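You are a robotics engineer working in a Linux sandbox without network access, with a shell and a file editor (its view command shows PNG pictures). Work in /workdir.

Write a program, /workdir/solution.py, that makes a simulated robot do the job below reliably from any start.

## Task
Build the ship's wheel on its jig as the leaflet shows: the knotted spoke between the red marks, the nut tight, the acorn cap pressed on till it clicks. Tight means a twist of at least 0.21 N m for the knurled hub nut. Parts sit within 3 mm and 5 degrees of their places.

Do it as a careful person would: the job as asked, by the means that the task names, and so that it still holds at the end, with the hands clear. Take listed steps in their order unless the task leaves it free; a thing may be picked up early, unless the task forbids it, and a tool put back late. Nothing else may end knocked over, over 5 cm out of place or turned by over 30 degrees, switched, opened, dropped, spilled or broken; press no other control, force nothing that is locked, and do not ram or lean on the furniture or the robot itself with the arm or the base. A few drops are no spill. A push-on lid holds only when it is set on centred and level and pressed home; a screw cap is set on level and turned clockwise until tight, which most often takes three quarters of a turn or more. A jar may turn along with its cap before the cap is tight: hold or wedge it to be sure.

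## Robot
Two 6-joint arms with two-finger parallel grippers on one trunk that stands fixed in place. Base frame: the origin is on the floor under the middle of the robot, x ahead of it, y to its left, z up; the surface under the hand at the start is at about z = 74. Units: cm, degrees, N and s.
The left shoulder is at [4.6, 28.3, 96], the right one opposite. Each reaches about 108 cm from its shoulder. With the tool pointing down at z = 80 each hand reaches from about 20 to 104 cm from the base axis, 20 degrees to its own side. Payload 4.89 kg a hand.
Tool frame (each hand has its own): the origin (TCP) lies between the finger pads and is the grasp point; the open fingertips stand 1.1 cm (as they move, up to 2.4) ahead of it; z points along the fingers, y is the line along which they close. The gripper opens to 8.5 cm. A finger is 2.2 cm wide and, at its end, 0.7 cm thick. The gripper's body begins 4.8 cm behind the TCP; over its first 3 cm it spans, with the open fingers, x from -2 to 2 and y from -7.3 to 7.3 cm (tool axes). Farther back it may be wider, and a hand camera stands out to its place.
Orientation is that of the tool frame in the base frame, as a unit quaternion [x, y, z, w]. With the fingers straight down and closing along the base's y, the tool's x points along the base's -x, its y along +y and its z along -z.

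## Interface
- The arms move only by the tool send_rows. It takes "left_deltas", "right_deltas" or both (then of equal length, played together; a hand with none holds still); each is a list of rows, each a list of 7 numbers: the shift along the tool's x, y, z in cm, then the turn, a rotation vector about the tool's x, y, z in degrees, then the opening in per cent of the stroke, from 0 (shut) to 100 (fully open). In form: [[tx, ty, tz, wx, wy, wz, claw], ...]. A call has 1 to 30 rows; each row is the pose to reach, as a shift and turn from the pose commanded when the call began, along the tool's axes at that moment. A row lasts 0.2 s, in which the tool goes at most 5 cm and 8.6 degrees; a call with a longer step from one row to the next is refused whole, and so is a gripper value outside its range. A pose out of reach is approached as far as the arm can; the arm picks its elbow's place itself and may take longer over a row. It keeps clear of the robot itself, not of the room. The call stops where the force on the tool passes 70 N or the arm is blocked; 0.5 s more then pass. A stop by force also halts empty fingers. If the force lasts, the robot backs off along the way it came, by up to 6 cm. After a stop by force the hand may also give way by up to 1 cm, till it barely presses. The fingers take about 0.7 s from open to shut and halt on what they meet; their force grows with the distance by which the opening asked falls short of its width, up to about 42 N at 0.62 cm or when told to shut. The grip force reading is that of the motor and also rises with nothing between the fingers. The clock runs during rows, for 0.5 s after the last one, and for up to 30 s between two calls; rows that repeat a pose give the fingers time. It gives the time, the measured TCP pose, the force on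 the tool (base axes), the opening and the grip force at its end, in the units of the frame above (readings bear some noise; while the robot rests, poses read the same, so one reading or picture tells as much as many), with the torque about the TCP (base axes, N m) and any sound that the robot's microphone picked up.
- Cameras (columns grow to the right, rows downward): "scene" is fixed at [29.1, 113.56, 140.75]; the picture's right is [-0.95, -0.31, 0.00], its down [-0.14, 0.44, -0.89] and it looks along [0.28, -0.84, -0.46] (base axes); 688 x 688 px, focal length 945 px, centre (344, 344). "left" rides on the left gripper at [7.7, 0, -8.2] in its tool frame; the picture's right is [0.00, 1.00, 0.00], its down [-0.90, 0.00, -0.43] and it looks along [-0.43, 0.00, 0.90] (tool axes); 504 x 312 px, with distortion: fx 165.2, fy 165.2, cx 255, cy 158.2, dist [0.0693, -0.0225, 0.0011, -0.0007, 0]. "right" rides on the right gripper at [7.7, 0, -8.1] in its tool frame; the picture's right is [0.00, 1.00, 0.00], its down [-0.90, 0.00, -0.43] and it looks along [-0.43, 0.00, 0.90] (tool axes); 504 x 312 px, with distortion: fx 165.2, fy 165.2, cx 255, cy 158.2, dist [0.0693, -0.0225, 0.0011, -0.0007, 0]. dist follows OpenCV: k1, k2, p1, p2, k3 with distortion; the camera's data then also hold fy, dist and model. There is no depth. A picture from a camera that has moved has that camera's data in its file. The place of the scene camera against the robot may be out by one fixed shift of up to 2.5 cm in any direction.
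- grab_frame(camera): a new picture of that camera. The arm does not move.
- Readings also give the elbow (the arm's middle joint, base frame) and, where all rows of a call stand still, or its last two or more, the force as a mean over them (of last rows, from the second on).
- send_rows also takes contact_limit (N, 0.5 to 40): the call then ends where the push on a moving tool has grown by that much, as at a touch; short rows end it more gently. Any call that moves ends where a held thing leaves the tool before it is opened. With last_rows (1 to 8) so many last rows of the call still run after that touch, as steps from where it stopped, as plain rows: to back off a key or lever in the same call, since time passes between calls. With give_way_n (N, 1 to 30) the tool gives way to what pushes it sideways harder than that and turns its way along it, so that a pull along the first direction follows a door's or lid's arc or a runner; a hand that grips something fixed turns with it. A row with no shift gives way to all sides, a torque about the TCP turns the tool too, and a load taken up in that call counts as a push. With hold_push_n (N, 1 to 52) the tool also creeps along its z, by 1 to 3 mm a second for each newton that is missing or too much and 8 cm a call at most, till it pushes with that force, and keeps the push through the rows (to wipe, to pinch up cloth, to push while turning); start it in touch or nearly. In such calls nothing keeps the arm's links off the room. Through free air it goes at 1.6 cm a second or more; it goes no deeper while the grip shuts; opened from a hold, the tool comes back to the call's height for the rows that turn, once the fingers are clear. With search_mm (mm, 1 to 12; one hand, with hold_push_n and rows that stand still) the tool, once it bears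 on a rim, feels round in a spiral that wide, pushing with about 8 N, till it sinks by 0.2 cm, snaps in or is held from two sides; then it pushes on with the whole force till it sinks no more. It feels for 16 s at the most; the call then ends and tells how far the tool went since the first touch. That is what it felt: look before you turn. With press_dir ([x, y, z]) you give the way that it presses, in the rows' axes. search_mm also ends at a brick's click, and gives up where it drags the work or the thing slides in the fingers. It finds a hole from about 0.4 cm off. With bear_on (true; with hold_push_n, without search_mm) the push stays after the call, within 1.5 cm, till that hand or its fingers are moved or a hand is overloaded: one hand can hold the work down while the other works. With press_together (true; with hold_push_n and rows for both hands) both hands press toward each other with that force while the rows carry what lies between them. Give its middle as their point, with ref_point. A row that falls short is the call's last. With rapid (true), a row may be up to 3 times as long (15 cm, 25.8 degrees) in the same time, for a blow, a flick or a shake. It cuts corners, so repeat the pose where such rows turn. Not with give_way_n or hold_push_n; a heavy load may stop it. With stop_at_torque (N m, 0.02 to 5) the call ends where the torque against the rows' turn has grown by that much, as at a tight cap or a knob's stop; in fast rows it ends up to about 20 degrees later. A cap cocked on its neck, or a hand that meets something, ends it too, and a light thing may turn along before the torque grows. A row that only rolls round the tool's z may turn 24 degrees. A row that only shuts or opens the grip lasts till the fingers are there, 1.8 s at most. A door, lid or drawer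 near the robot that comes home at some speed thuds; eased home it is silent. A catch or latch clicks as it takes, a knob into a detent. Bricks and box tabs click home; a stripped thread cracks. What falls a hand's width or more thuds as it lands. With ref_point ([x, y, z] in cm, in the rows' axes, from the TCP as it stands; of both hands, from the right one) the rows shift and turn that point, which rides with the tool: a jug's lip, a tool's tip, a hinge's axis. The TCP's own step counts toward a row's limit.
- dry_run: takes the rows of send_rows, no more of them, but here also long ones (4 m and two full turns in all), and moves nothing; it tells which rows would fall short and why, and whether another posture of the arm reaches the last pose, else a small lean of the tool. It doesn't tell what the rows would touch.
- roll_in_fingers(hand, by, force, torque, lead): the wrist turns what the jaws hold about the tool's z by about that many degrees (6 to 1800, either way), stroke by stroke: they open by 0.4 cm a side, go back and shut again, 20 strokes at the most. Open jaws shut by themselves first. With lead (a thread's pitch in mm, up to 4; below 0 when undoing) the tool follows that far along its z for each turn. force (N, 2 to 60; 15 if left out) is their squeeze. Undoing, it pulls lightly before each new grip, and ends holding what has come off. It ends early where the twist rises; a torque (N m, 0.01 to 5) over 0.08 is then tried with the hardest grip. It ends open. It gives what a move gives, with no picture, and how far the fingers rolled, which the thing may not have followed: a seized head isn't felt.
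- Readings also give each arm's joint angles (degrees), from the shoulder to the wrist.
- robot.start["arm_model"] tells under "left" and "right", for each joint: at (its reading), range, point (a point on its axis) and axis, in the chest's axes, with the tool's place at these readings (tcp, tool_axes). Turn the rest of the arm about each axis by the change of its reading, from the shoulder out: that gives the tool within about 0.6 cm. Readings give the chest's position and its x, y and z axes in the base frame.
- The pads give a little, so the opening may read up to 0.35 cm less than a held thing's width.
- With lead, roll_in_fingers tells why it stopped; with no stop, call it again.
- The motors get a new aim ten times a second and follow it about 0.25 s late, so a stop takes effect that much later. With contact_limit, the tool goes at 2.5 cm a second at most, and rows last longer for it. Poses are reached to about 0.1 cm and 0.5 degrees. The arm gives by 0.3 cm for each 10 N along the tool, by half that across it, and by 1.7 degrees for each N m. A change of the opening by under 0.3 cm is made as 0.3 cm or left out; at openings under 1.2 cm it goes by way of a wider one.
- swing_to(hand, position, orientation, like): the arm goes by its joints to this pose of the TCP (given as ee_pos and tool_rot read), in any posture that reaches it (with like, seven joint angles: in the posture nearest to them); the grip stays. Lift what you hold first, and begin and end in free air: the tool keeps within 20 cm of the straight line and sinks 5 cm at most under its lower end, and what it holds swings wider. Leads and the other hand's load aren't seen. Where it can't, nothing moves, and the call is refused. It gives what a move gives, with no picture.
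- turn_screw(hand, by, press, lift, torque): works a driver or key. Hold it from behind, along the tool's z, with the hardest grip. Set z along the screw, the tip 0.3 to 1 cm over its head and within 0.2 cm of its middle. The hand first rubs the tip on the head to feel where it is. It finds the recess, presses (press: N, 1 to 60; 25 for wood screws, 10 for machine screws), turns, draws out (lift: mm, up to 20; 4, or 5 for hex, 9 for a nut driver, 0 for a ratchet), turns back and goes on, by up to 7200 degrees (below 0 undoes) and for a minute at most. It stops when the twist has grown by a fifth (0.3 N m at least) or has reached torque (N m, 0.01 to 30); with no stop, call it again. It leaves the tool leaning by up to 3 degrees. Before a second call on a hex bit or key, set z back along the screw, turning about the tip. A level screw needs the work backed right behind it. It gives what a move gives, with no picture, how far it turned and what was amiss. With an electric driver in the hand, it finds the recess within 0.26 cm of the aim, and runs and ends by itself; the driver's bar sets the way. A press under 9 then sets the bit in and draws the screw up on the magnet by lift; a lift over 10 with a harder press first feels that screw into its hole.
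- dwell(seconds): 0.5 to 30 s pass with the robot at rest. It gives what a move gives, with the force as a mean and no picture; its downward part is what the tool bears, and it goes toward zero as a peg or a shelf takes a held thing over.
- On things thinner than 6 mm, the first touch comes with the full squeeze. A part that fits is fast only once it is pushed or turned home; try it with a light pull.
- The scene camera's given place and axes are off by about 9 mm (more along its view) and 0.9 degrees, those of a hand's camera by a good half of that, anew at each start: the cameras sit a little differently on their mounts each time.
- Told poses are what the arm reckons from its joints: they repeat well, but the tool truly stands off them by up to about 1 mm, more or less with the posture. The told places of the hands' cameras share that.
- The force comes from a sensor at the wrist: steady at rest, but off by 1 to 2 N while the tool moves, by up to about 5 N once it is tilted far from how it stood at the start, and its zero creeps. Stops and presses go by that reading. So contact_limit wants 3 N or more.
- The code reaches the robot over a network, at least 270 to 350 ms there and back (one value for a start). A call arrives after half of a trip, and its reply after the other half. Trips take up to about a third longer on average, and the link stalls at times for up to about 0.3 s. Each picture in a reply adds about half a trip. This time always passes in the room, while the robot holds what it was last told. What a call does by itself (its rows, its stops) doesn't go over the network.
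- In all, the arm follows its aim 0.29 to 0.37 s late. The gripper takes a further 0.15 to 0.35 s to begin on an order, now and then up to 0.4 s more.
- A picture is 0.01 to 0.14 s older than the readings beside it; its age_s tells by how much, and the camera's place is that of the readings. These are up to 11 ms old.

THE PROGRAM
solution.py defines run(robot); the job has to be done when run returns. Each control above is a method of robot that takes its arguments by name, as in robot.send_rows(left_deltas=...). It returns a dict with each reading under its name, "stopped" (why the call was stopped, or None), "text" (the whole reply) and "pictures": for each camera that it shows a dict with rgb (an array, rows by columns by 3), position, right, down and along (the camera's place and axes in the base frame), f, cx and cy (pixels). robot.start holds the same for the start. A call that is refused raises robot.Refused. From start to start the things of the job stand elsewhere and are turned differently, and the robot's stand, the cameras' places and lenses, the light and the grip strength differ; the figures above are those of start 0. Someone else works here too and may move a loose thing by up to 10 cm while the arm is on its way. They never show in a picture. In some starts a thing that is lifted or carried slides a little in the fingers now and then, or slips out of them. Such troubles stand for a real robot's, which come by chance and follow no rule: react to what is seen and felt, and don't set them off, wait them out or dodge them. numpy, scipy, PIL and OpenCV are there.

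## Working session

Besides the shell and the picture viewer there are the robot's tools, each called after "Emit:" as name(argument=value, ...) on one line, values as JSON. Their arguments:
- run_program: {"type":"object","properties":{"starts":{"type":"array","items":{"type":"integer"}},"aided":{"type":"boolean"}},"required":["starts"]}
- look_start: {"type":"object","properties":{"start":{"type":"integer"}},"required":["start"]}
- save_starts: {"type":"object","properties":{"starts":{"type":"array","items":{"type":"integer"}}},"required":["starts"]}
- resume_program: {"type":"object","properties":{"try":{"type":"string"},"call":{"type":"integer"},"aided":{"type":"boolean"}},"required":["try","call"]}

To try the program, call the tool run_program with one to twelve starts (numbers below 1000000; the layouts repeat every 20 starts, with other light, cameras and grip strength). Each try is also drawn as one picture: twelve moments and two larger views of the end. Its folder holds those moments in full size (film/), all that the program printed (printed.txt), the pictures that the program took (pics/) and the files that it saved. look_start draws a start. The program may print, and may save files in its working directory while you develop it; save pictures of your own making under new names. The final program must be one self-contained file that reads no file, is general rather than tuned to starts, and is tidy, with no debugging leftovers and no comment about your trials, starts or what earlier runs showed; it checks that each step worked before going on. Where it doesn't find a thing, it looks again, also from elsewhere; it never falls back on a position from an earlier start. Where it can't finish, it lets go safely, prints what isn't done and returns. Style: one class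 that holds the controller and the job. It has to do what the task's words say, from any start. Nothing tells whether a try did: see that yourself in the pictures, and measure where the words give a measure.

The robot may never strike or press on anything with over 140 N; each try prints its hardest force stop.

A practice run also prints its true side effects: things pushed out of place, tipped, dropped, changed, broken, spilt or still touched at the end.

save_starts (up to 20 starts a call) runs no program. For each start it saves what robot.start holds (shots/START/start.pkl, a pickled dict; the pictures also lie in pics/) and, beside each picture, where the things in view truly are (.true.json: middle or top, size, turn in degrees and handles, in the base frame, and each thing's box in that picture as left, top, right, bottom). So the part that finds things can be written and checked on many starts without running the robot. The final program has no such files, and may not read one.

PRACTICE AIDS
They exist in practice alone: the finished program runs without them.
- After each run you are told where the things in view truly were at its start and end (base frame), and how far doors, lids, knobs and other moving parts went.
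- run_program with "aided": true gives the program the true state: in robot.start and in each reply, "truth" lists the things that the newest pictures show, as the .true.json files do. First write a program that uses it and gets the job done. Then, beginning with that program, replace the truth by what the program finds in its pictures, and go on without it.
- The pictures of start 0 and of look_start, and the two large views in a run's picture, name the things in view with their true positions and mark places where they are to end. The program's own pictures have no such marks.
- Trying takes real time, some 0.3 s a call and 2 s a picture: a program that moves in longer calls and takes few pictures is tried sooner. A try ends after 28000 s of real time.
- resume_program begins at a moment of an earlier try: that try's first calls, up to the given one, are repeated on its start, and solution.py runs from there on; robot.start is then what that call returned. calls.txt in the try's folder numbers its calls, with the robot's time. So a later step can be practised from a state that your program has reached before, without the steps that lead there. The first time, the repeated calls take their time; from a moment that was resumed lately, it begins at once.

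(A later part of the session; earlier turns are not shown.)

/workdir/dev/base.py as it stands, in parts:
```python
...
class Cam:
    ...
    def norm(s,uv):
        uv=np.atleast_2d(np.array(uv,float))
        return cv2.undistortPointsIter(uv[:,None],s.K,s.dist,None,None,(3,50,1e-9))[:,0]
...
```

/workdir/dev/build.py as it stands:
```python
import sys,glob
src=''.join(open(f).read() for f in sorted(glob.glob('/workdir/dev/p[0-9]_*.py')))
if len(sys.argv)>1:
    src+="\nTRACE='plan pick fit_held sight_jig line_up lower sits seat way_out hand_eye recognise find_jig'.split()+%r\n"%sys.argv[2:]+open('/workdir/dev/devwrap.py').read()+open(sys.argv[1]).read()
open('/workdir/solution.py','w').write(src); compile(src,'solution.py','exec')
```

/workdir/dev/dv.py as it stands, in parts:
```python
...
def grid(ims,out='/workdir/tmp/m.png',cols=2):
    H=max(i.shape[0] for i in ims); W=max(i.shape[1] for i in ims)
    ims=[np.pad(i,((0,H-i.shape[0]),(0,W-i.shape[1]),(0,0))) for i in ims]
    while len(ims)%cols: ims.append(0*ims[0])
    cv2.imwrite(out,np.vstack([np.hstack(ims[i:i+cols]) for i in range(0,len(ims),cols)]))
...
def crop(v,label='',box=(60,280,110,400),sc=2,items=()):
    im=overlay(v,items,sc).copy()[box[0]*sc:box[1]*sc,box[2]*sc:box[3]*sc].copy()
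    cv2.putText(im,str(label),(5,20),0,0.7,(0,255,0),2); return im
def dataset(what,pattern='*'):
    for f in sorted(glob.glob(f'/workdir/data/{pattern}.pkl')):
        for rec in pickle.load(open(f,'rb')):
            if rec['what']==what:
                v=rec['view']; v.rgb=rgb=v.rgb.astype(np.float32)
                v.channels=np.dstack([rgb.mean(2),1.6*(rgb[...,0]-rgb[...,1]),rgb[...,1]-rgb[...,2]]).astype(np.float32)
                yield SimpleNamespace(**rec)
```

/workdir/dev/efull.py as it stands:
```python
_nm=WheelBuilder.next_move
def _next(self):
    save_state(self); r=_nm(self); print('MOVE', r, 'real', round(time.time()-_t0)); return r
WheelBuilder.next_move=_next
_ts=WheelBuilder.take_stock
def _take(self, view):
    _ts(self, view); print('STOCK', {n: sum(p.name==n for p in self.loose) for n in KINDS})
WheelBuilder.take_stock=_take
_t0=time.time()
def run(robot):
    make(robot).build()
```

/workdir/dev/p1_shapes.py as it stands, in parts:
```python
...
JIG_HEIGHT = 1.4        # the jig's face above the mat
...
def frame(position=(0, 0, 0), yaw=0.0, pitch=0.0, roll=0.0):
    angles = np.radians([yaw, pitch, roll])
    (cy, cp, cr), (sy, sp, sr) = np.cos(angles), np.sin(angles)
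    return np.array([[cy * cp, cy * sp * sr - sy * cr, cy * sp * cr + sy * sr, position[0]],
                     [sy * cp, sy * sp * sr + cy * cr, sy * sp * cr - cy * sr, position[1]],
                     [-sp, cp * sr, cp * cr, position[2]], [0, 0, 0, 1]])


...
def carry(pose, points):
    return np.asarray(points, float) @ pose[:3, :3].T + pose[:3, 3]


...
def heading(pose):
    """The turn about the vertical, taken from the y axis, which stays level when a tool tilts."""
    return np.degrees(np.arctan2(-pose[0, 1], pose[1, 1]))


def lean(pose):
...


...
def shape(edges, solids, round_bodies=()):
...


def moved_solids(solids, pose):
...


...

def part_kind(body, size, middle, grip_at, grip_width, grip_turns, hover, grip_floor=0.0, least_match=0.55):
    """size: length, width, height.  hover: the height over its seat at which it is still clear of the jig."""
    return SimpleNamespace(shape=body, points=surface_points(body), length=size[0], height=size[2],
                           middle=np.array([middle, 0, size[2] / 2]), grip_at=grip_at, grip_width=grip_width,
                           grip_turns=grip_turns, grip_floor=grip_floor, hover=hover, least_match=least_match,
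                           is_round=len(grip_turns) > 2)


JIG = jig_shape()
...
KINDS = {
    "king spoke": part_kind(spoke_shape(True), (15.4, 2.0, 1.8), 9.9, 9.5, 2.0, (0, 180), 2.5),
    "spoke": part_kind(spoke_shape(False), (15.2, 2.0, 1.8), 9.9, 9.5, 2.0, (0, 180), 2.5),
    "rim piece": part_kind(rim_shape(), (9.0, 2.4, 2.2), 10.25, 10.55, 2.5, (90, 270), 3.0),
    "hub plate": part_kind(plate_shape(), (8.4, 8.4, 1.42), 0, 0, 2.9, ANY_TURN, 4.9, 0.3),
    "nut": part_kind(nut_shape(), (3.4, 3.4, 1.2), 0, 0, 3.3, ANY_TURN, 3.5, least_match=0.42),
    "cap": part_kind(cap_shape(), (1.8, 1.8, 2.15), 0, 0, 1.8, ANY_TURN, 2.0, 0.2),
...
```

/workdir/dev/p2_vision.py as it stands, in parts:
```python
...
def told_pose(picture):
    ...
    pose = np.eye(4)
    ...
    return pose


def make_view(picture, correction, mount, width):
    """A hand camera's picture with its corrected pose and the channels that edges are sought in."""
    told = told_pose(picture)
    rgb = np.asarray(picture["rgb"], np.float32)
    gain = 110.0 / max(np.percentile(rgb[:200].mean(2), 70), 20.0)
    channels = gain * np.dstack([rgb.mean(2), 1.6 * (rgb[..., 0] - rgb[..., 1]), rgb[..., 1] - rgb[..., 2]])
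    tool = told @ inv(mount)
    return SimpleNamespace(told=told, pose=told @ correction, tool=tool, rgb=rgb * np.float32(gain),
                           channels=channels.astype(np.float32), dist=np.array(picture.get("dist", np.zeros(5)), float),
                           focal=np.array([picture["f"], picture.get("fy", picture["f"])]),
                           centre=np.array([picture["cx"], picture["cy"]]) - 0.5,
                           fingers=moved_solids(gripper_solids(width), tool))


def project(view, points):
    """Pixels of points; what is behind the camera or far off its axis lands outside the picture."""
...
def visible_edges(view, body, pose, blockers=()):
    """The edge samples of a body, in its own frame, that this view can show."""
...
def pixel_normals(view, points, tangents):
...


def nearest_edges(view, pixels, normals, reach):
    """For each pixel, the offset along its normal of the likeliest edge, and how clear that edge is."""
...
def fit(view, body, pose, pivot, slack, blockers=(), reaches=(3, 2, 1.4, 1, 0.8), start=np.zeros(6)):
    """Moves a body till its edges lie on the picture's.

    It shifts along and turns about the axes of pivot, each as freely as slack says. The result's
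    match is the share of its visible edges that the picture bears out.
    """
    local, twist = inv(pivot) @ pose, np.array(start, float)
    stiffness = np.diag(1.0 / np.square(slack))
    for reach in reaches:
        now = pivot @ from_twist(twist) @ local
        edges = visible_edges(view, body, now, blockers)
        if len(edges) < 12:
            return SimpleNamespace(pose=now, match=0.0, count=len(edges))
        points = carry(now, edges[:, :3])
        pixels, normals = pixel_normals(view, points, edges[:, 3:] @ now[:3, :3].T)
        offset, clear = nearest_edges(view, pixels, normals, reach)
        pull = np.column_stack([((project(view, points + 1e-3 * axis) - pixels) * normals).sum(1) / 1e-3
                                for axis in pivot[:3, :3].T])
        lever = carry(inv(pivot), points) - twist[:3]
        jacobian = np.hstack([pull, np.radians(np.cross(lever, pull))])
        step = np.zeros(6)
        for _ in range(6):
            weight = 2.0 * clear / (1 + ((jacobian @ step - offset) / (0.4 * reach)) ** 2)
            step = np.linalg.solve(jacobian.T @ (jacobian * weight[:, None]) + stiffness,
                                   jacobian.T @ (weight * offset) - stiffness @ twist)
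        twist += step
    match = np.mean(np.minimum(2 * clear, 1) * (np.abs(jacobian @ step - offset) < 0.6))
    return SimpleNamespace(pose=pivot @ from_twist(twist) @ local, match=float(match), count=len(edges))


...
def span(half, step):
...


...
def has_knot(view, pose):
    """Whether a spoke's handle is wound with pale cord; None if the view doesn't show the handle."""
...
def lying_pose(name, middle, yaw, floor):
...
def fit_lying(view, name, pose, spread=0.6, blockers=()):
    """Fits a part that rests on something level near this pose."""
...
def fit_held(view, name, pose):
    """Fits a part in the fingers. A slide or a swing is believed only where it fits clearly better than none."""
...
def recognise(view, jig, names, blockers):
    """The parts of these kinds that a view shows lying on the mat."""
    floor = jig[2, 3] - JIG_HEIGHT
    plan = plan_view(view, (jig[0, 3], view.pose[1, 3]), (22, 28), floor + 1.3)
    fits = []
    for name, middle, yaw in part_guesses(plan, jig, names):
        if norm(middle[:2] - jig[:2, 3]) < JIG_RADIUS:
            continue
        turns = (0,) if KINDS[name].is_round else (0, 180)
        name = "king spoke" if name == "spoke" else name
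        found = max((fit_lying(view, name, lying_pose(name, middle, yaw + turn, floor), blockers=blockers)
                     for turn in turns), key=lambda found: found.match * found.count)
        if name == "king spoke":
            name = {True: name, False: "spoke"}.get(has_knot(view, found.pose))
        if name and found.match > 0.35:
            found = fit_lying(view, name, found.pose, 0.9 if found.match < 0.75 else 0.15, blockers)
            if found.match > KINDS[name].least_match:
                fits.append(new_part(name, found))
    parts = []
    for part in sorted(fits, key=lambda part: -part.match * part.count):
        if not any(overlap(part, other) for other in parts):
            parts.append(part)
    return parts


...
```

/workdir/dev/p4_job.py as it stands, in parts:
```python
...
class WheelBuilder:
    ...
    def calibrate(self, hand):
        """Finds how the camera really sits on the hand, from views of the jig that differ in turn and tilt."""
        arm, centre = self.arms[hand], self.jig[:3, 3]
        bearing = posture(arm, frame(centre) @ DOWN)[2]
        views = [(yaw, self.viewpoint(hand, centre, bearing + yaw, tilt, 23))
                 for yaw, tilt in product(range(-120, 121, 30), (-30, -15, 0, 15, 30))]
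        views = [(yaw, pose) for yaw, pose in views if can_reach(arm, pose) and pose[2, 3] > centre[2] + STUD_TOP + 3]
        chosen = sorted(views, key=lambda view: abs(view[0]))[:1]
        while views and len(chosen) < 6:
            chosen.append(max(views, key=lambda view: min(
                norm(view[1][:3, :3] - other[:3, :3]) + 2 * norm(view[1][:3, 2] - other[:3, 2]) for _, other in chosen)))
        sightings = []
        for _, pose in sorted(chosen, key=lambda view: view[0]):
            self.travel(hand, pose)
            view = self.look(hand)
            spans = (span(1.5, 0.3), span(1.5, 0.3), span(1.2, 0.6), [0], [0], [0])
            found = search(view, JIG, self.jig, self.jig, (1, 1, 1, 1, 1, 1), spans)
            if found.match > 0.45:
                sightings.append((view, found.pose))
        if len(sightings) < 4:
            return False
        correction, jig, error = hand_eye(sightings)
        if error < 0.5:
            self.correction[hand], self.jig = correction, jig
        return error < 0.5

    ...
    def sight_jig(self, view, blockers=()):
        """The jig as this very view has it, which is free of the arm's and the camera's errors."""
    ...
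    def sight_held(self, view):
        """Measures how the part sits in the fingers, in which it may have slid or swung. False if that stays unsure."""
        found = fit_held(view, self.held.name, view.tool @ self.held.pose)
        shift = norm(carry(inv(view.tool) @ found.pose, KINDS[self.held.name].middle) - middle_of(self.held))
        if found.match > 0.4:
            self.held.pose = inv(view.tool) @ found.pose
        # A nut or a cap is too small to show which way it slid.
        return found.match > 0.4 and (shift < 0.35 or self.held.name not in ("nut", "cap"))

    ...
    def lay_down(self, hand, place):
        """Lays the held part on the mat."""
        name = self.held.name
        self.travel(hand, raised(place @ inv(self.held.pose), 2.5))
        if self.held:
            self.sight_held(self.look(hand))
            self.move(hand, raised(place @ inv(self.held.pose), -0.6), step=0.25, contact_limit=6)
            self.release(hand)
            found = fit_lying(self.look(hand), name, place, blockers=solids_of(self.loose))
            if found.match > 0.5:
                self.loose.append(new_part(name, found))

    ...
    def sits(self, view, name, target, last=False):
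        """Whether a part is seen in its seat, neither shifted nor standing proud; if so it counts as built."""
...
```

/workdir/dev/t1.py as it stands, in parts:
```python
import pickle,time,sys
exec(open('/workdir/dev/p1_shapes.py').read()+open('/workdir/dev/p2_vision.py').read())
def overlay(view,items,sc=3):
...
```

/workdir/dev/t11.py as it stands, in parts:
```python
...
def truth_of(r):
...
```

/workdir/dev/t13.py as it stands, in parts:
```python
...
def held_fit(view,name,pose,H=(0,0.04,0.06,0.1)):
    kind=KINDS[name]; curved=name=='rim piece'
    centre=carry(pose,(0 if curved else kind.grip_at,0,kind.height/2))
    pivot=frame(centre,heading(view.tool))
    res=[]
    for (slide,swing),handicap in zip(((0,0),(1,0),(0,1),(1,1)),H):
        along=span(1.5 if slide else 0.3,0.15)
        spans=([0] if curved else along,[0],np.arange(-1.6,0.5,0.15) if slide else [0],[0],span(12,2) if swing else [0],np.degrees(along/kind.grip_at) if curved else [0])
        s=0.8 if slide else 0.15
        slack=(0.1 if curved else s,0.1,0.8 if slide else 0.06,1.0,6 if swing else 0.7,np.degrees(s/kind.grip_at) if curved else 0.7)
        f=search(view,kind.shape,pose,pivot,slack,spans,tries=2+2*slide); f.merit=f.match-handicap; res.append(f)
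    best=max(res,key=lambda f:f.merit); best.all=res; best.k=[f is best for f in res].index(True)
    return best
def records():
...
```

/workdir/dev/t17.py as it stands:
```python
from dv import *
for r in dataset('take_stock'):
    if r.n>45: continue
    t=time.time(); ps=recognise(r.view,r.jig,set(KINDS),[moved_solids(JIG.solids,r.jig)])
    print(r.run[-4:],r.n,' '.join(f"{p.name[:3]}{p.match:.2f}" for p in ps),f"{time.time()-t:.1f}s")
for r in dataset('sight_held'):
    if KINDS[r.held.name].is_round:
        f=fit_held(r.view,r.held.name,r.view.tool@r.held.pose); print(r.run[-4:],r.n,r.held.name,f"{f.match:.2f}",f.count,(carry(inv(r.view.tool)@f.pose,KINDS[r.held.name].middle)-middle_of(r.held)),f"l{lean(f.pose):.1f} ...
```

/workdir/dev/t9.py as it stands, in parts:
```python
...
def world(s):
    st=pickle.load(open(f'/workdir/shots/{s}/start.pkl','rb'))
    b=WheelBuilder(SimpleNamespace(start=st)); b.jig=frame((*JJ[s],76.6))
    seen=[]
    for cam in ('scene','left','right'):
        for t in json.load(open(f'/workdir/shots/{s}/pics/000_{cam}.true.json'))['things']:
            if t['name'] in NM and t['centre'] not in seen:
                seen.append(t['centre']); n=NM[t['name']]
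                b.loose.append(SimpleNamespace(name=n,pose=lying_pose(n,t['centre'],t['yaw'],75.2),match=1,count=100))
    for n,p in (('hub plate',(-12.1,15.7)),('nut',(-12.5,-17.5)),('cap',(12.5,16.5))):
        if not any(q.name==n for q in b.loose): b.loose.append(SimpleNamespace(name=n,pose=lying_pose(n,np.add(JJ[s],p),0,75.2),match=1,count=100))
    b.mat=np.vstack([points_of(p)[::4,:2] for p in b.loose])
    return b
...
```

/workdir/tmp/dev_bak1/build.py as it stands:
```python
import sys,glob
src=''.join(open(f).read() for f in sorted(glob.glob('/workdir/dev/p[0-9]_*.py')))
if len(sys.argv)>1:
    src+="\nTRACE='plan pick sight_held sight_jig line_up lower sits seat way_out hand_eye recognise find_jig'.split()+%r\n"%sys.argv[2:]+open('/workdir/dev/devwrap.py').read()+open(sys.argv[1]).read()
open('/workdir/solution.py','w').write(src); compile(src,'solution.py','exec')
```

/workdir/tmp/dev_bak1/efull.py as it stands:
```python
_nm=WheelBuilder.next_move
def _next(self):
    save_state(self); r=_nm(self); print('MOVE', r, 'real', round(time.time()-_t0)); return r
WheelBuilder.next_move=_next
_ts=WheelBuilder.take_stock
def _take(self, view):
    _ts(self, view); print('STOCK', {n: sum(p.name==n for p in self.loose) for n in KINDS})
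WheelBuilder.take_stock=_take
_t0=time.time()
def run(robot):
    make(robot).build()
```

```bash
cd /workdir/dev; cat > t18.py <<'E'
from t13 import *
def regamma(v,g):
    rgb=110/g*((np.maximum(v.rgb,0)+6)/116)**g
    v.channels=np.dstack([rgb.mean(2),1.6*(rgb[...,0]-rgb[...,1]),rgb[...,1]-rgb[...,2]]).astype(np.float32)
for g in (1,0.6,0.35):
    out=[]
    for r in dataset('take_stock'):
        if r.n>45 or r.n not in (34,38,35,37): continue
        regamma(r.view,g)
        ps=recognise(r.view,r.jig,{'spoke','nut'},[moved_solids(JIG.solids,r.jig)])
        out.append(f"{r.run[-2:]}/{r.n} "+' '.join(f"{p.name[:3]}{p.match:.2f}" for p in ps if p.name!='spoke')+f" spo{np.mean([p.match for p in ps if p.name=='spoke'] or [0]):.2f}")
    print(g,' | '.join(out))
    E=[];M=[]
    for r in records():
        k=KINDS[r.held.name]
        if k.is_round or (r.run[-4:]=='1002' and r.n>345): continue
        regamma(r.view,g); T=r.view.tool
        if r.first: held=r.held.pose
        f=fit_held(r.view,r.held.name,T@held)
        if f.match>0.4: held=inv(T)@f.pose
        t=truth_of(r)
        if t is None or f.match<0.35: continue
        E.append((carry(f.pose,k.middle)-t['centre'])@T[:3,:3]); M.append(f.match)
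    print('  held',len(E),np.mean(E,0),np.std(E,0),np.abs(E).max(0),np.percentile(M,[0,10,50]))
E
python3 t18.py
```

```text
1 01/34 kin0.74 nut0.66 spo0.00 | 01/37  spo0.72 | 02/35 nut0.47 spo0.81 | 02/38 kin0.67 nut0.54 spo0.00 | 13/34 nut0.53 spo0.00 | 13/37  spo0.78 | 14/34 kin0.59 spo0.00 | 14/37 nut0.42 spo0.86
  held 70 [-0.02 -0.03  0.09] [0.16 0.07 0.08] [1.15 0.19 0.42] [0.49 0.54 0.68]
0.6 01/34 kin0.76 nut0.65 spo0.00 | 01/37  spo0.66 | 02/35 nut0.43 spo0.79 | 02/38 kin0.63 nut0.57 spo0.00 | 13/34 kin0.57 nut0.54 spo0.00 | 13/37  spo0.73 | 14/34  spo0.00 | 14/37 nut0.52 spo0.85
  held 70 [-0.   -0.03  0.1 ] [0.09 0.07 0.07] [0.21 0.18 0.37] [0.53 0.6  0.71]
0.35 01/34 kin0.73 nut0.62 spo0.00 | 01/37  spo0.63 | 02/35 nut0.43 spo0.75 | 02/38 kin0.58 nut0.53 spo0.00 | 13/34 kin0.58 nut0.59 spo0.00 | 13/37  spo0.70 | 14/34 nut0.46 spo0.00 | 14/37 nut0.43 spo0.83
  held 71 [-0.   -0.03  0.11] [0.1  0.08 0.09] [0.28 0.3  0.43] [0.38 0.58 0.73]
```

```bash
cd /workdir/dev; rm -f ../tmp/m.png; cat > t19.py <<'E'
from t13 import *
ims=[]
for r in dataset('take_stock'):
    if r.n in (34,38) :
        P=lying_pose('king spoke',carry(r.jig,(-12.5,-30,0)),-90,r.jig[2,3]-JIG_HEIGHT)
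        f=fit_lying(r.view,'king spoke',P,0.9); x,y=project(r.view,carry(f.pose,(9.9,0,1))).astype(int)
        g=fit(r.view,KINDS['king spoke'].shape,f.pose,f.pose@frame((9.9,0,1)),(1,1,0.5,3,3,3))
        print(r.run,f.match,g.match,g.pose[2,3]-f.pose[2,3],lean(g.pose),has_knot(r.view,f.pose))
        ims.append(crop(r.view,f"{r.run[-2:]} {f.match:.2f}",(max(y-30,0),y+30,x-80,x+80),5,[(KINDS['king spoke'].shape,f.pose,(0,255,0))]))
for r in records():
    k=KINDS[r.held.name]
    if k.is_round or (r.run[-4:]=='1002' and r.n>345): continue
    T=r.view.tool
    if r.first: held=r.held.pose
    f=fit_held(r.view,r.held.name,T@held)
    if f.match>0.4: held=inv(T)@f.pose
    t=truth_of(r)
    if t is None or f.match<0.35: continue
    e=(carry(f.pose,k.middle)-t['centre'])@T[:3,:3]
    if norm(e)>0.35: print(r.run,r.n,e,f.match,f.count,lean(f.pose)); ims.append(crop(r.view,r.n,(90,300,160,350),3,[(k.shape,f.pose,(0,255,0))]))
grid(ims,cols=2)
E
python3 t19.py
```

```text
015_start1001 0.7465938329696655 0.7676101326942444 -0.03181371007818257 2.31612350992436 True
015_start1002 0.6809282898902893 0.6312033534049988 -0.007493512832240867 1.6263814849957394 True
015_start1013 0.5270671844482422 0.5429610013961792 -0.028883592729116003 2.3833265896808795 True
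015_start1014 0.5905876159667969 0.6036076545715332 -0.05844318478776245 2.727802345534515 True
015_start1002 276 [-0.09 -0.19  0.4 ] 0.6611452698707581 84 3.2541079431435946
```

View /workdir/tmp/m.png

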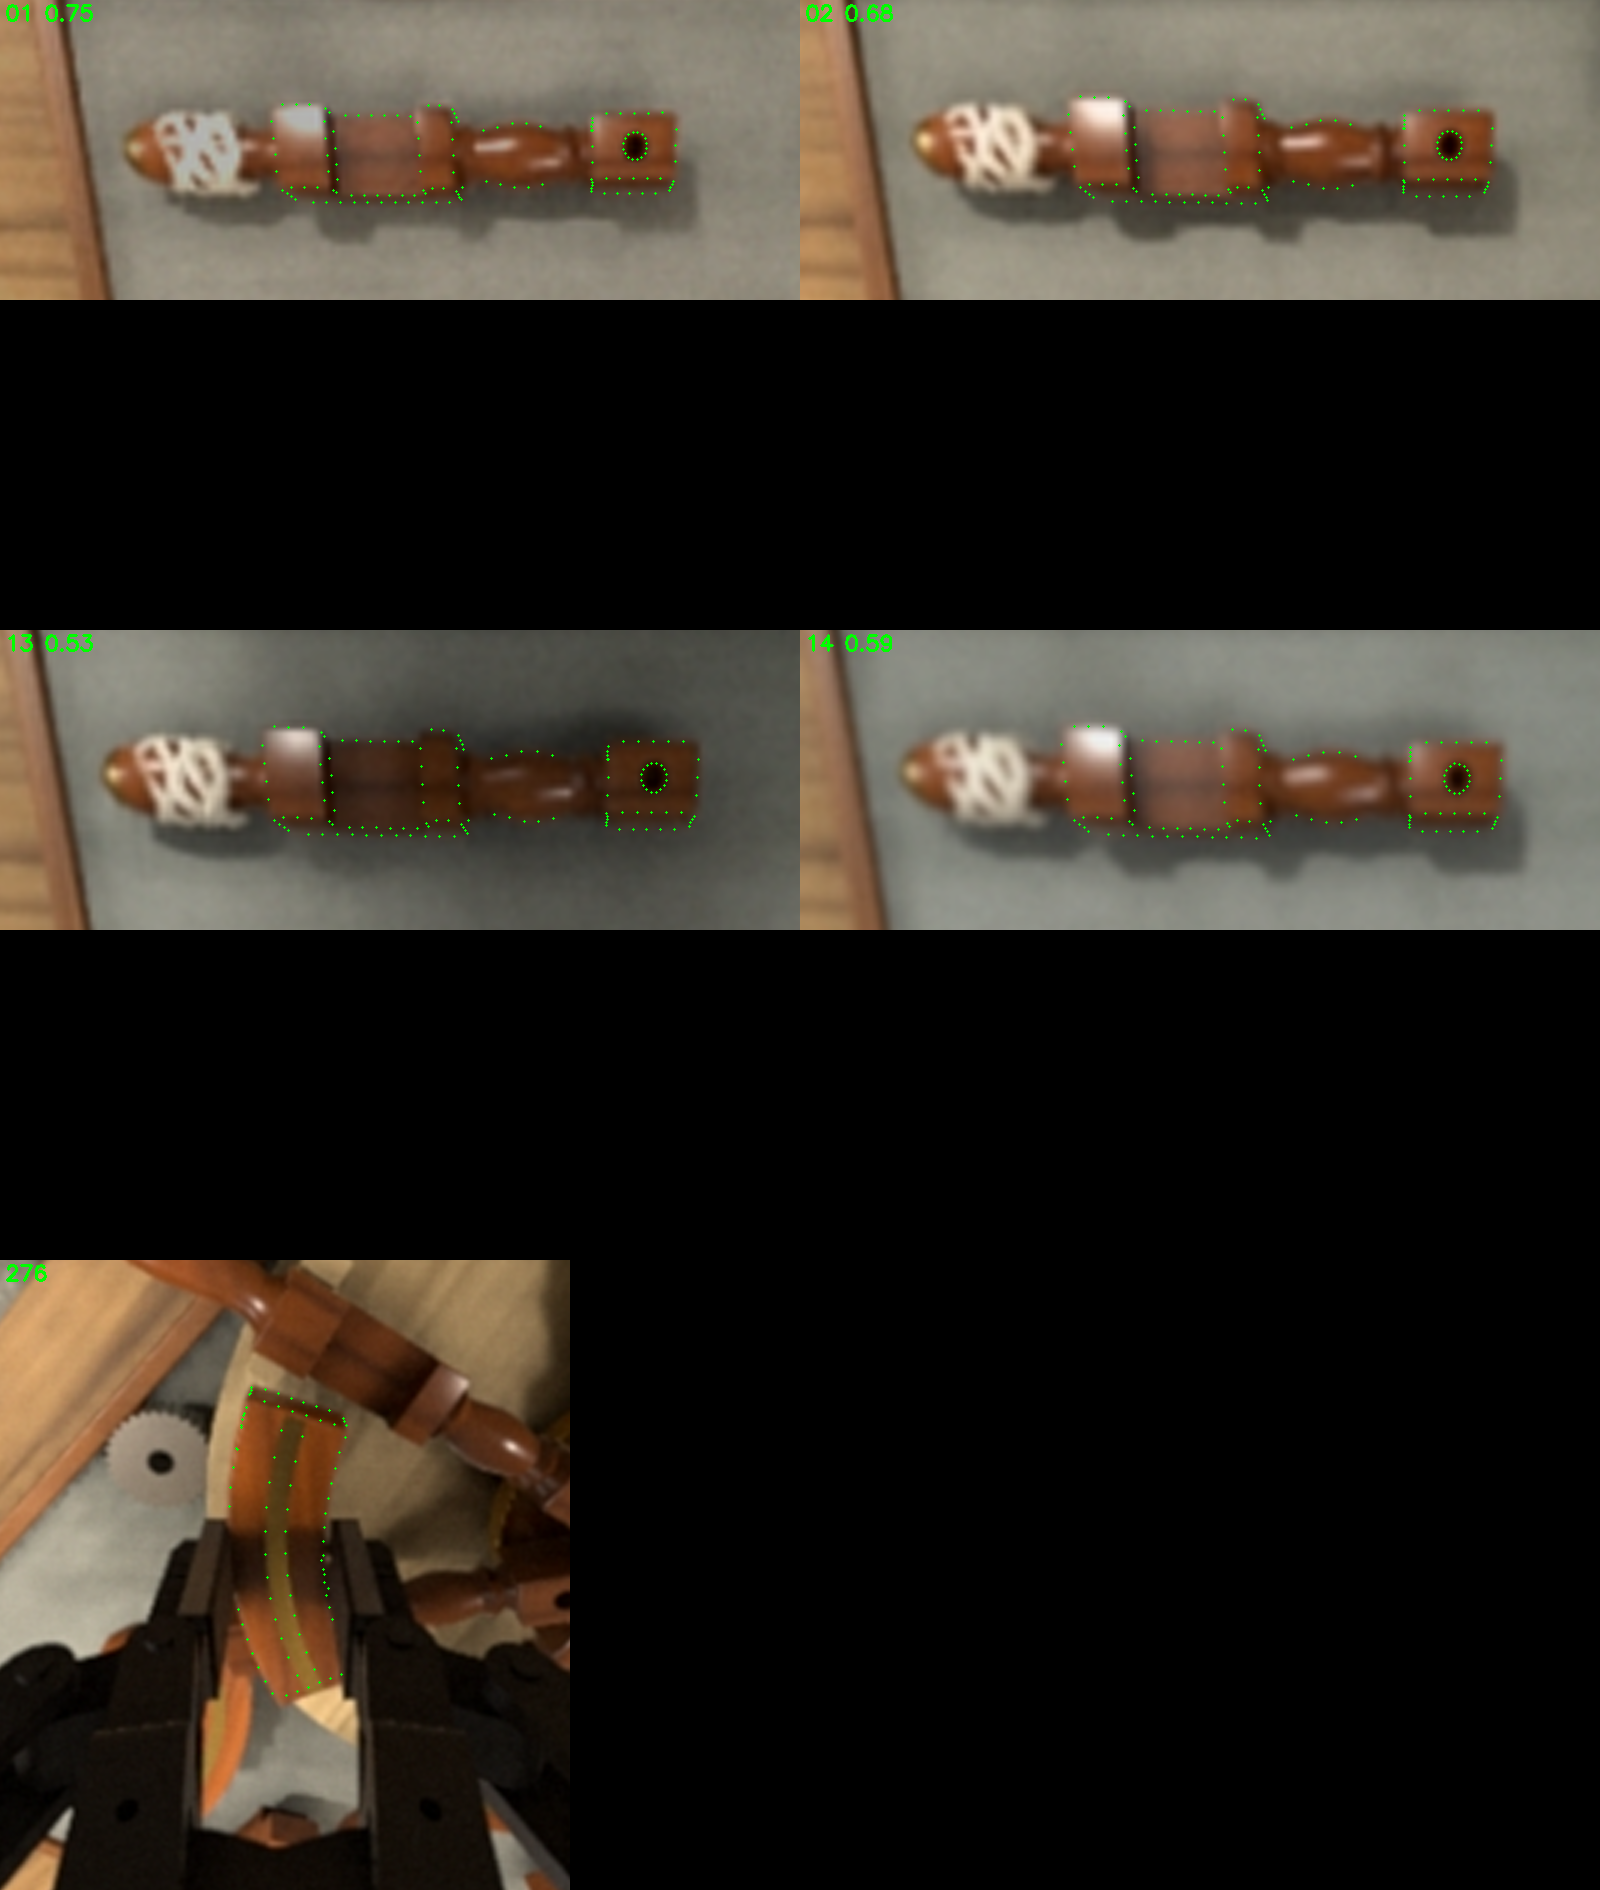

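```bash
cd /workdir/dev; rm -f ../tmp/m.png; cat > t19.py <<'E'
from t13 import *
ims=[]
def regamma(v,g):
    rgb=110/g*((np.maximum(v.rgb,0)+6)/116)**g
    v.channels=np.dstack([rgb.mean(2),1.6*(rgb[...,0]-rgb[...,1]),rgb[...,1]-rgb[...,2]]).astype(np.float32)
for r in records():
    k=KINDS[r.held.name]
    if k.is_round or (r.run[-4:]=='1002' and r.n>345): continue
    T=r.view.tool; regamma(r.view,1)
    if r.first: held=r.held.pose
    prior=T@held
    f=fit_held(r.view,r.held.name,T@held)
    if f.match>0.4: held=inv(T)@f.pose
    t=truth_of(r)
    if t is None or f.match<0.35: continue
    e=(carry(f.pose,k.middle)-t['centre'])@T[:3,:3]
    if norm(e)>0.5:
        g=fit(r.view,k.shape,prior,prior@frame(k.middle),(.15,.15,.1,1,1,1))
        print(r.run,r.n,e,f.match,f.count,lean(f.pose),g.match,g.count); ims+=[crop(r.view,r.n,(60,300,160,350),3,[(k.shape,p,(0,255,0))]) for p in (f.pose,g.pose)]
grid(ims,cols=2)
E
python3 t19.py
```

```text
015_start1014 246 [-1.15 -0.03  0.14] 0.5576273202896118 81 0.29192056800124505 0.4757165312767029 85
```

View /workdir/tmp/m.png

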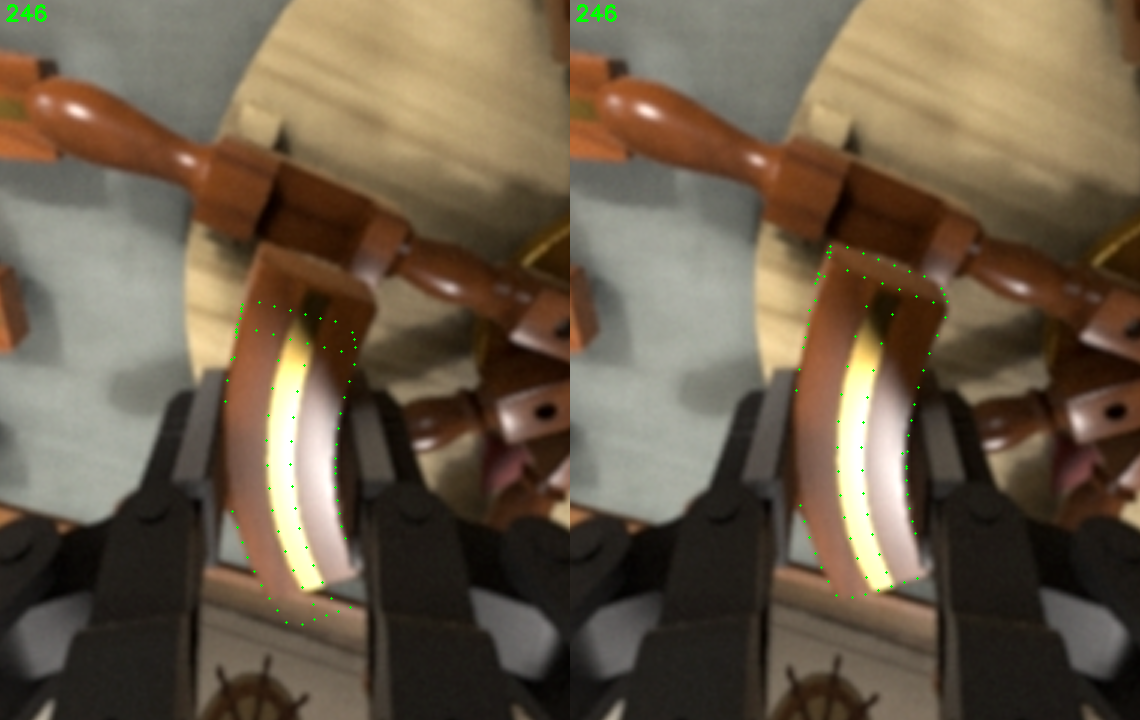

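```bash
cd /workdir/dev; cat > t20.py <<'E'
from t13 import *
def regamma(v,g):
    rgb=110/g*((np.maximum(v.rgb,0)+6)/116)**g
    v.channels=np.dstack([rgb.mean(2),1.6*(rgb[...,0]-rgb[...,1]),rgb[...,1]-rgb[...,2]]).astype(np.float32)
def scores(view,body,pose):
    edges=visible_edges(view,body,pose); pts=carry(pose,edges[:,:3]); tan=edges[:,3:]@pose[:3,:3].T
    px,nm=pixel_normals(view,pts,tan); off,clear=nearest_edges(view,px,nm,0.9)
    hard=np.minimum(2*clear,1)*(np.abs(off)<0.6); soft=np.minimum(2*clear,1)*np.exp(-0.5*(off/0.6)**2); soft2=np.sqrt(clear)*np.exp(-0.5*(off/0.7)**2)
    w,V=np.linalg.eigh(nm.T@nm); lev=((nm@V)**2/w).sum(1)/2
    return np.array([hard.mean(),soft.mean(),soft2.mean(),hard@lev,soft@lev,soft2@lev])
for g in (1,0.6):
  M=[]
  for r in records():
    k=KINDS[r.held.name]
    if k.is_round or (r.run[-4:]=='1002' and r.n>345) or not r.first: continue
    t=truth_of(r)
    if t is None or t['tilt']>4: continue
    T=r.view.tool; regamma(r.view,g); pose=T@r.held.pose; curved=r.held.name=='rim piece'
    pivot=frame(carry(pose,(0 if curved else k.grip_at,0,k.height/2)),heading(T))
    near=[];far=[]
    for a,z in product(span(1.4,0.28),np.arange(-1.5,0.4,0.3)):
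        st=np.array([0,0,z,0,0,np.degrees(a/10.55)]) if curved else np.array([a,0,z,0,0,0])
        f=fit(r.view,k.shape,pose,pivot,(0.1 if curved else .8,0.1,0.8,1,0.7,4.3 if curved else 0.7),(),(2,1.4,1,0.8),st)
        e=norm((carry(f.pose,k.middle)-t['centre'])@T[:3,:3]-(0,0,0.08))
        if e<0.25: near.append(scores(r.view,k.shape,f.pose))
        elif e>0.45: far.append(scores(r.view,k.shape,f.pose))
    if near and far: M.append(np.max(near,0)-np.max(far,0))
  M=np.array(M); print(g,len(M)); print(np.percentile(M,[0,5,10,25,50],axis=0))
E
time python3 t20.py
```

```text
1 45
[[-0.03  0.02  0.03  0.01  0.02  0.01]
 [ 0.03  0.04  0.04  0.05  0.08  0.08]
 [ 0.06  0.08  0.08  0.12  0.1   0.1 ]
 [ 0.13  0.13  0.13  0.19  0.19  0.19]
 [ 0.19  0.18  0.18  0.25  0.24  0.21]]
0.6 45
[[-0.    0.04  0.04  0.03  0.06  0.07]
 [ 0.06  0.07  0.07  0.07  0.09  0.08]
 [ 0.07  0.09  0.09  0.09  0.11  0.11]
 [ 0.12  0.13  0.13  0.17  0.18  0.19]
 [ 0.18  0.16  0.17  0.24  0.24  0.22]]
real	0m47.894s
user	0m45.728s
sys	0m0.507s
```

```bash
cd /workdir/dev; cat > ed.py <<'E'
def sub(f,a,b):
    s=open(f).read(); assert s.count(a)==1,(f,a,s.count(a)); open(f,'w').write(s.replace(a,b))
def between(f,a,b,new):
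    s=open(f).read(); i=s.index(a); j=s.index(b,i); open(f,'w').write(s[:i]+new+s[j:])
P1,P2,P3,P4='p1_shapes.py','p2_vision.py','p3_room.py','p4_job.py'
E
python3 - <<'E'
from ed import *
between(P2,'def make_view','                           focal','''def edge_channels(rgb):
    """Brightness and two colour differences, on a scale that brings out what lies in shadow."""
    red, green, blue = np.moveaxis(183 * ((rgb + 6) / 116) ** 0.6, 2, 0)
    return np.dstack([(red + green + blue) / 3, 1.6 * (red - green), green - blue]).astype(np.float32)


def make_view(picture, correction, mount, width):
    """A hand camera's picture with its corrected pose and the channels that edges are sought in."""
    told = told_pose(picture)
    rgb = np.array(picture["rgb"], np.float32)
    rgb *= 110.0 / max(np.percentile(rgb[:200].mean(2), 70), 20.0)
    tool = told @ inv(mount)
    return SimpleNamespace(told=told, pose=told @ correction, tool=tool, rgb=rgb, channels=edge_channels(rgb),
                           dist=np.array(picture.get("dist", np.zeros(5)), float),
''')
sub(P2,'''    match = np.mean(np.minimum(2 * clear, 1) * (np.abs(jacobian @ step - offset) < 0.6))
''','''    share = ((normals @ inv(normals.T @ normals + 0.5 * np.eye(2))) * normals).sum(1) / 2
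    match = share @ (np.minimum(2 * clear, 1) * np.exp(-((jacobian @ step - offset) / 0.85) ** 2))
''')
sub(P2,'match is the share of its visible edges that the picture bears out.','match is the share of its visible edges that the picture bears out, edges along and across weighing alike.')
s=open('dv.py').read().replace("v.channels=np.dstack([rgb.mean(2),1.6*(rgb[...,0]-rgb[...,1]),rgb[...,1]-rgb[...,2]]).astype(np.float32)","v.channels=edge_channels(rgb)"); open('dv.py','w').write(s)
sub(P1,'9.5, 2.0, (0, 180), 2.5),\n    "spoke"','9.5, 2.0, (0, 180), 2.5, least_match=0.45),\n    "spoke"')
E
python3 t17.py; cat > t21.py <<'E'
from t13 import *
E=[];M=[];J=[]
for r in records():
    k=KINDS[r.held.name]
    if (r.run[-4:]=='1002' and r.n>345): continue
    T=r.view.tool
    if r.first: held=r.held.pose
    f=fit_held(r.view,r.held.name,T@held)
    if f.match>0.4: held=inv(T)@f.pose
    b=WheelBuilder.__new__(WheelBuilder); b.jig=r.jig; b.built=r.built
    if norm(T[:2,3]-r.jig[:2,3])<13: J.append(b.sight_jig(r.view,[moved_solids(k.shape.solids,f.pose)]).match)
    t=truth_of(r)
    if t is None: continue
    if t['tilt']>7 and r.first: print('rolled',f.match); continue
    E.append((carry(f.pose,k.middle)-t['centre'])@T[:3,:3]); M.append(f.match)
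print('  held',len(E),np.mean(E,0),np.std(E,0),np.abs(E).max(0),np.percentile(M,[0,5,10,50]),'jig',np.percentile(J,[0,5,10,50]))
for r in dataset('sits'):
    if (r.run[-4:]=='1002' and r.n>345): continue
    b=WheelBuilder.__new__(WheelBuilder); b.jig=r.jig; b.built=list(r.built); b.loose=[]
    import io,contextlib
    o=io.StringIO()
    with contextlib.redirect_stdout(o): ok=b.sits(r.view,*r.args)
    v=np.array(o.getvalue().split()[1:],float)
    if not ok or v[0]<0.55 or v[4]>0.2 or v[2]>0.15: print(r.run[-4:],r.n,r.args[0],ok,v)
E
python3 t21.py
```

```text
1001 32 rim0.80 rim0.82 rim0.82 rim0.80 rim0.86 rim0.82 rim0.76 rim0.76 2.3s
1001 34 rim0.85 kin0.72 rim0.85 rim0.84 rim0.84 rim0.78 rim0.76 rim0.77 rim0.83 nut0.66 3.1s
1001 37 spo0.71 spo0.67 spo0.65 hub0.66 spo0.63 cap0.83 3.8s
1001 39 spo0.72 spo0.63 spo0.62 spo0.69 spo0.63 cap0.89 2.8s
1002 33 spo0.81 spo0.79 spo0.71 spo0.69 spo0.70 cap0.92 3.0s
1002 35 spo0.78 spo0.77 spo0.74 spo0.73 hub0.68 nut0.46 3.5s
1002 38 rim0.82 rim0.85 rim0.84 rim0.83 kin0.63 rim0.76 rim0.72 rim0.68 rim0.75 nut0.59 3.1s
1002 40 rim0.80 rim0.80 rim0.80 rim0.78 rim0.79 rim0.82 rim0.74 rim0.73 2.2s
1013 32 rim0.86 rim0.79 rim0.79 rim0.78 rim0.74 rim0.72 rim0.77 rim0.73 2.3s
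1013 34 rim0.83 rim0.83 rim0.84 rim0.83 rim0.78 rim0.75 kin0.57 rim0.82 rim0.73 nut0.54 2.9s
1013 37 spo0.82 spo0.78 spo0.74 spo0.70 spo0.71 hub0.68 spo0.65 3.5s
1013 39 spo0.79 spo0.76 spo0.79 spo0.67 spo0.66 cap0.88 2.8s
1014 32 rim0.84 rim0.82 rim0.74 rim0.66 rim0.63 rim0.61 rim0.74 rim0.72 2.6s
1014 34 rim0.77 rim0.84 rim0.73 rim0.74 rim0.68 kin0.53 rim0.66 rim0.61 rim0.60 nut0.45 3.3s
1014 37 spo0.88 spo0.82 spo0.81 spo0.80 hub0.78 spo0.77 nut0.48 cap0.95 nut0.50 3.5s
1014 39 spo0.86 spo0.86 spo0.85 spo0.82 spo0.75 cap0.94 3.1s
1001 344 hub plate 0.61 106 [ 0.04 -0.14 -0.05] l0.3
1001 360 nut 0.83 65 [0.03 0.   0.03] l0.3
1001 378 cap 0.68 28 [-0.08 -0.07 -0.02] l0.4
1014 374 hub plate 0.52 106 [ 0.01 -0.04 -0.01] l0.7
1014 421 nut 0.63 65 [-0.07 -0.    0.03] l0.2
1014 440 cap 0.80 28 [-0.11  0.1   0.06] l0.3
1014 455 cap 0.51 28 [-0.1   0.   -0.02] l0.1
rolled 0.3304025917044637
rolled 0.6187494767438012
  held 70 [-0.   -0.04  0.1 ] [0.1  0.08 0.08] [0.22 0.43 0.41] [0.31 0.56 0.58 0.69] jig [0.24 0.49 0.51 0.66]
1001 390 cap False [ 0.31  0.32  0.09 -0.22 -0.21]
1014 380 hub plate True [0.52 0.55 0.1  0.05 0.19]
1014 429 nut True [ 0.49  0.53  0.01 -0.22 -0.17]
```

```bash
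cd /workdir/dev; python3 - <<'E'
from ed import *
sub(P1,'least_match=0.55','least_match=0.5'); sub(P1,'least_match=0.45','least_match=0.42')
sub(P4,'''            if found.match > 0.5:
                self.loose.append''','''            if found.match > KINDS[name].least_match:
                self.loose.append''')
sub(P4,'if found.match > 0.45:\n                sightings','if found.match > 0.4:\n                sightings')
s=open('t9.py').read().replace("(-12.5,-17.5)","(-13,-16)"); open('t9.py','w').write(s)
E
(python3 t9.py 14 17 9 1 > ../tmp/a.txt &  python3 t9.py 13 18 10 5 16 0 > ../tmp/b.txt; wait); cat ../tmp/a.txt ../tmp/b.txt; python3 build.py efull.py calibrate lay_down set_aside draw_out press_home survey
```

```text
14 19 kR>RELAY(12) kLt-38r-5(10) sR sL sL sRt8 sLt-15 sRt-22(6) sLt-15r-10>RELAY(13) sRt-15(6) rR rR rR rRr5>RELAY(10) rLt38(6) rR rR rRt15 rRt15r-5(6) hR nR cLt22>RELAY(6) cR 11s
17 19 kRt-15(5) sL sL sL sL sRt8 sRt-22(6) sLt-8r-10>RELAY(13) sRt-22(7) rR rR rRr-5 rLt-30r-5(8) rR rR rRt22 rRt15r-5(6) hR nR cLt15>RELAY(5) cR 9s
9 19 kL sL sL sL sL sL sL sL rR rL rR rRt8 rR rR rLt8 rRt22(5) hL nL cL 2s
1 19 kR sL sL sL sR sL sL sL rR rR rR rR rR rR rR rR hL nR cL 2s
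13 19 kRt-38(8) sL sL sL sL sL sL sLr-10>RELAY(11) sLt-15(5) rRt8 rRt22 rLt30(5) rRt-22r5(6) rR rR rLt8 rRt22r-10>RELAY(13) rRt38(6) hL nL cLr5 5s
18 19 kLt8 sL sL sL sL sL sL sLt8 rR rR rR rLt-22(5) rL rR rR rRt15 hL nR cL 2s
10 19 kRt8 sL sL sL sL sL sL sRt-8 rR rR rR rLt-30(6) rR rR rRt8 rRt15 hL nR cL 2s
5 19 kR sL sL sL sL sL sL sL rR rR rR rR rR rR rR rR hL nR cL 2s
16 19 kR sL sL sL sL sL sL sL rR rR rR rR rR rR rR rR hL nR cL 2s
0 19 kR sL sL sL sL sL sL sL rR rR rR rR rR rR rR rR hL nR cL 2s
```

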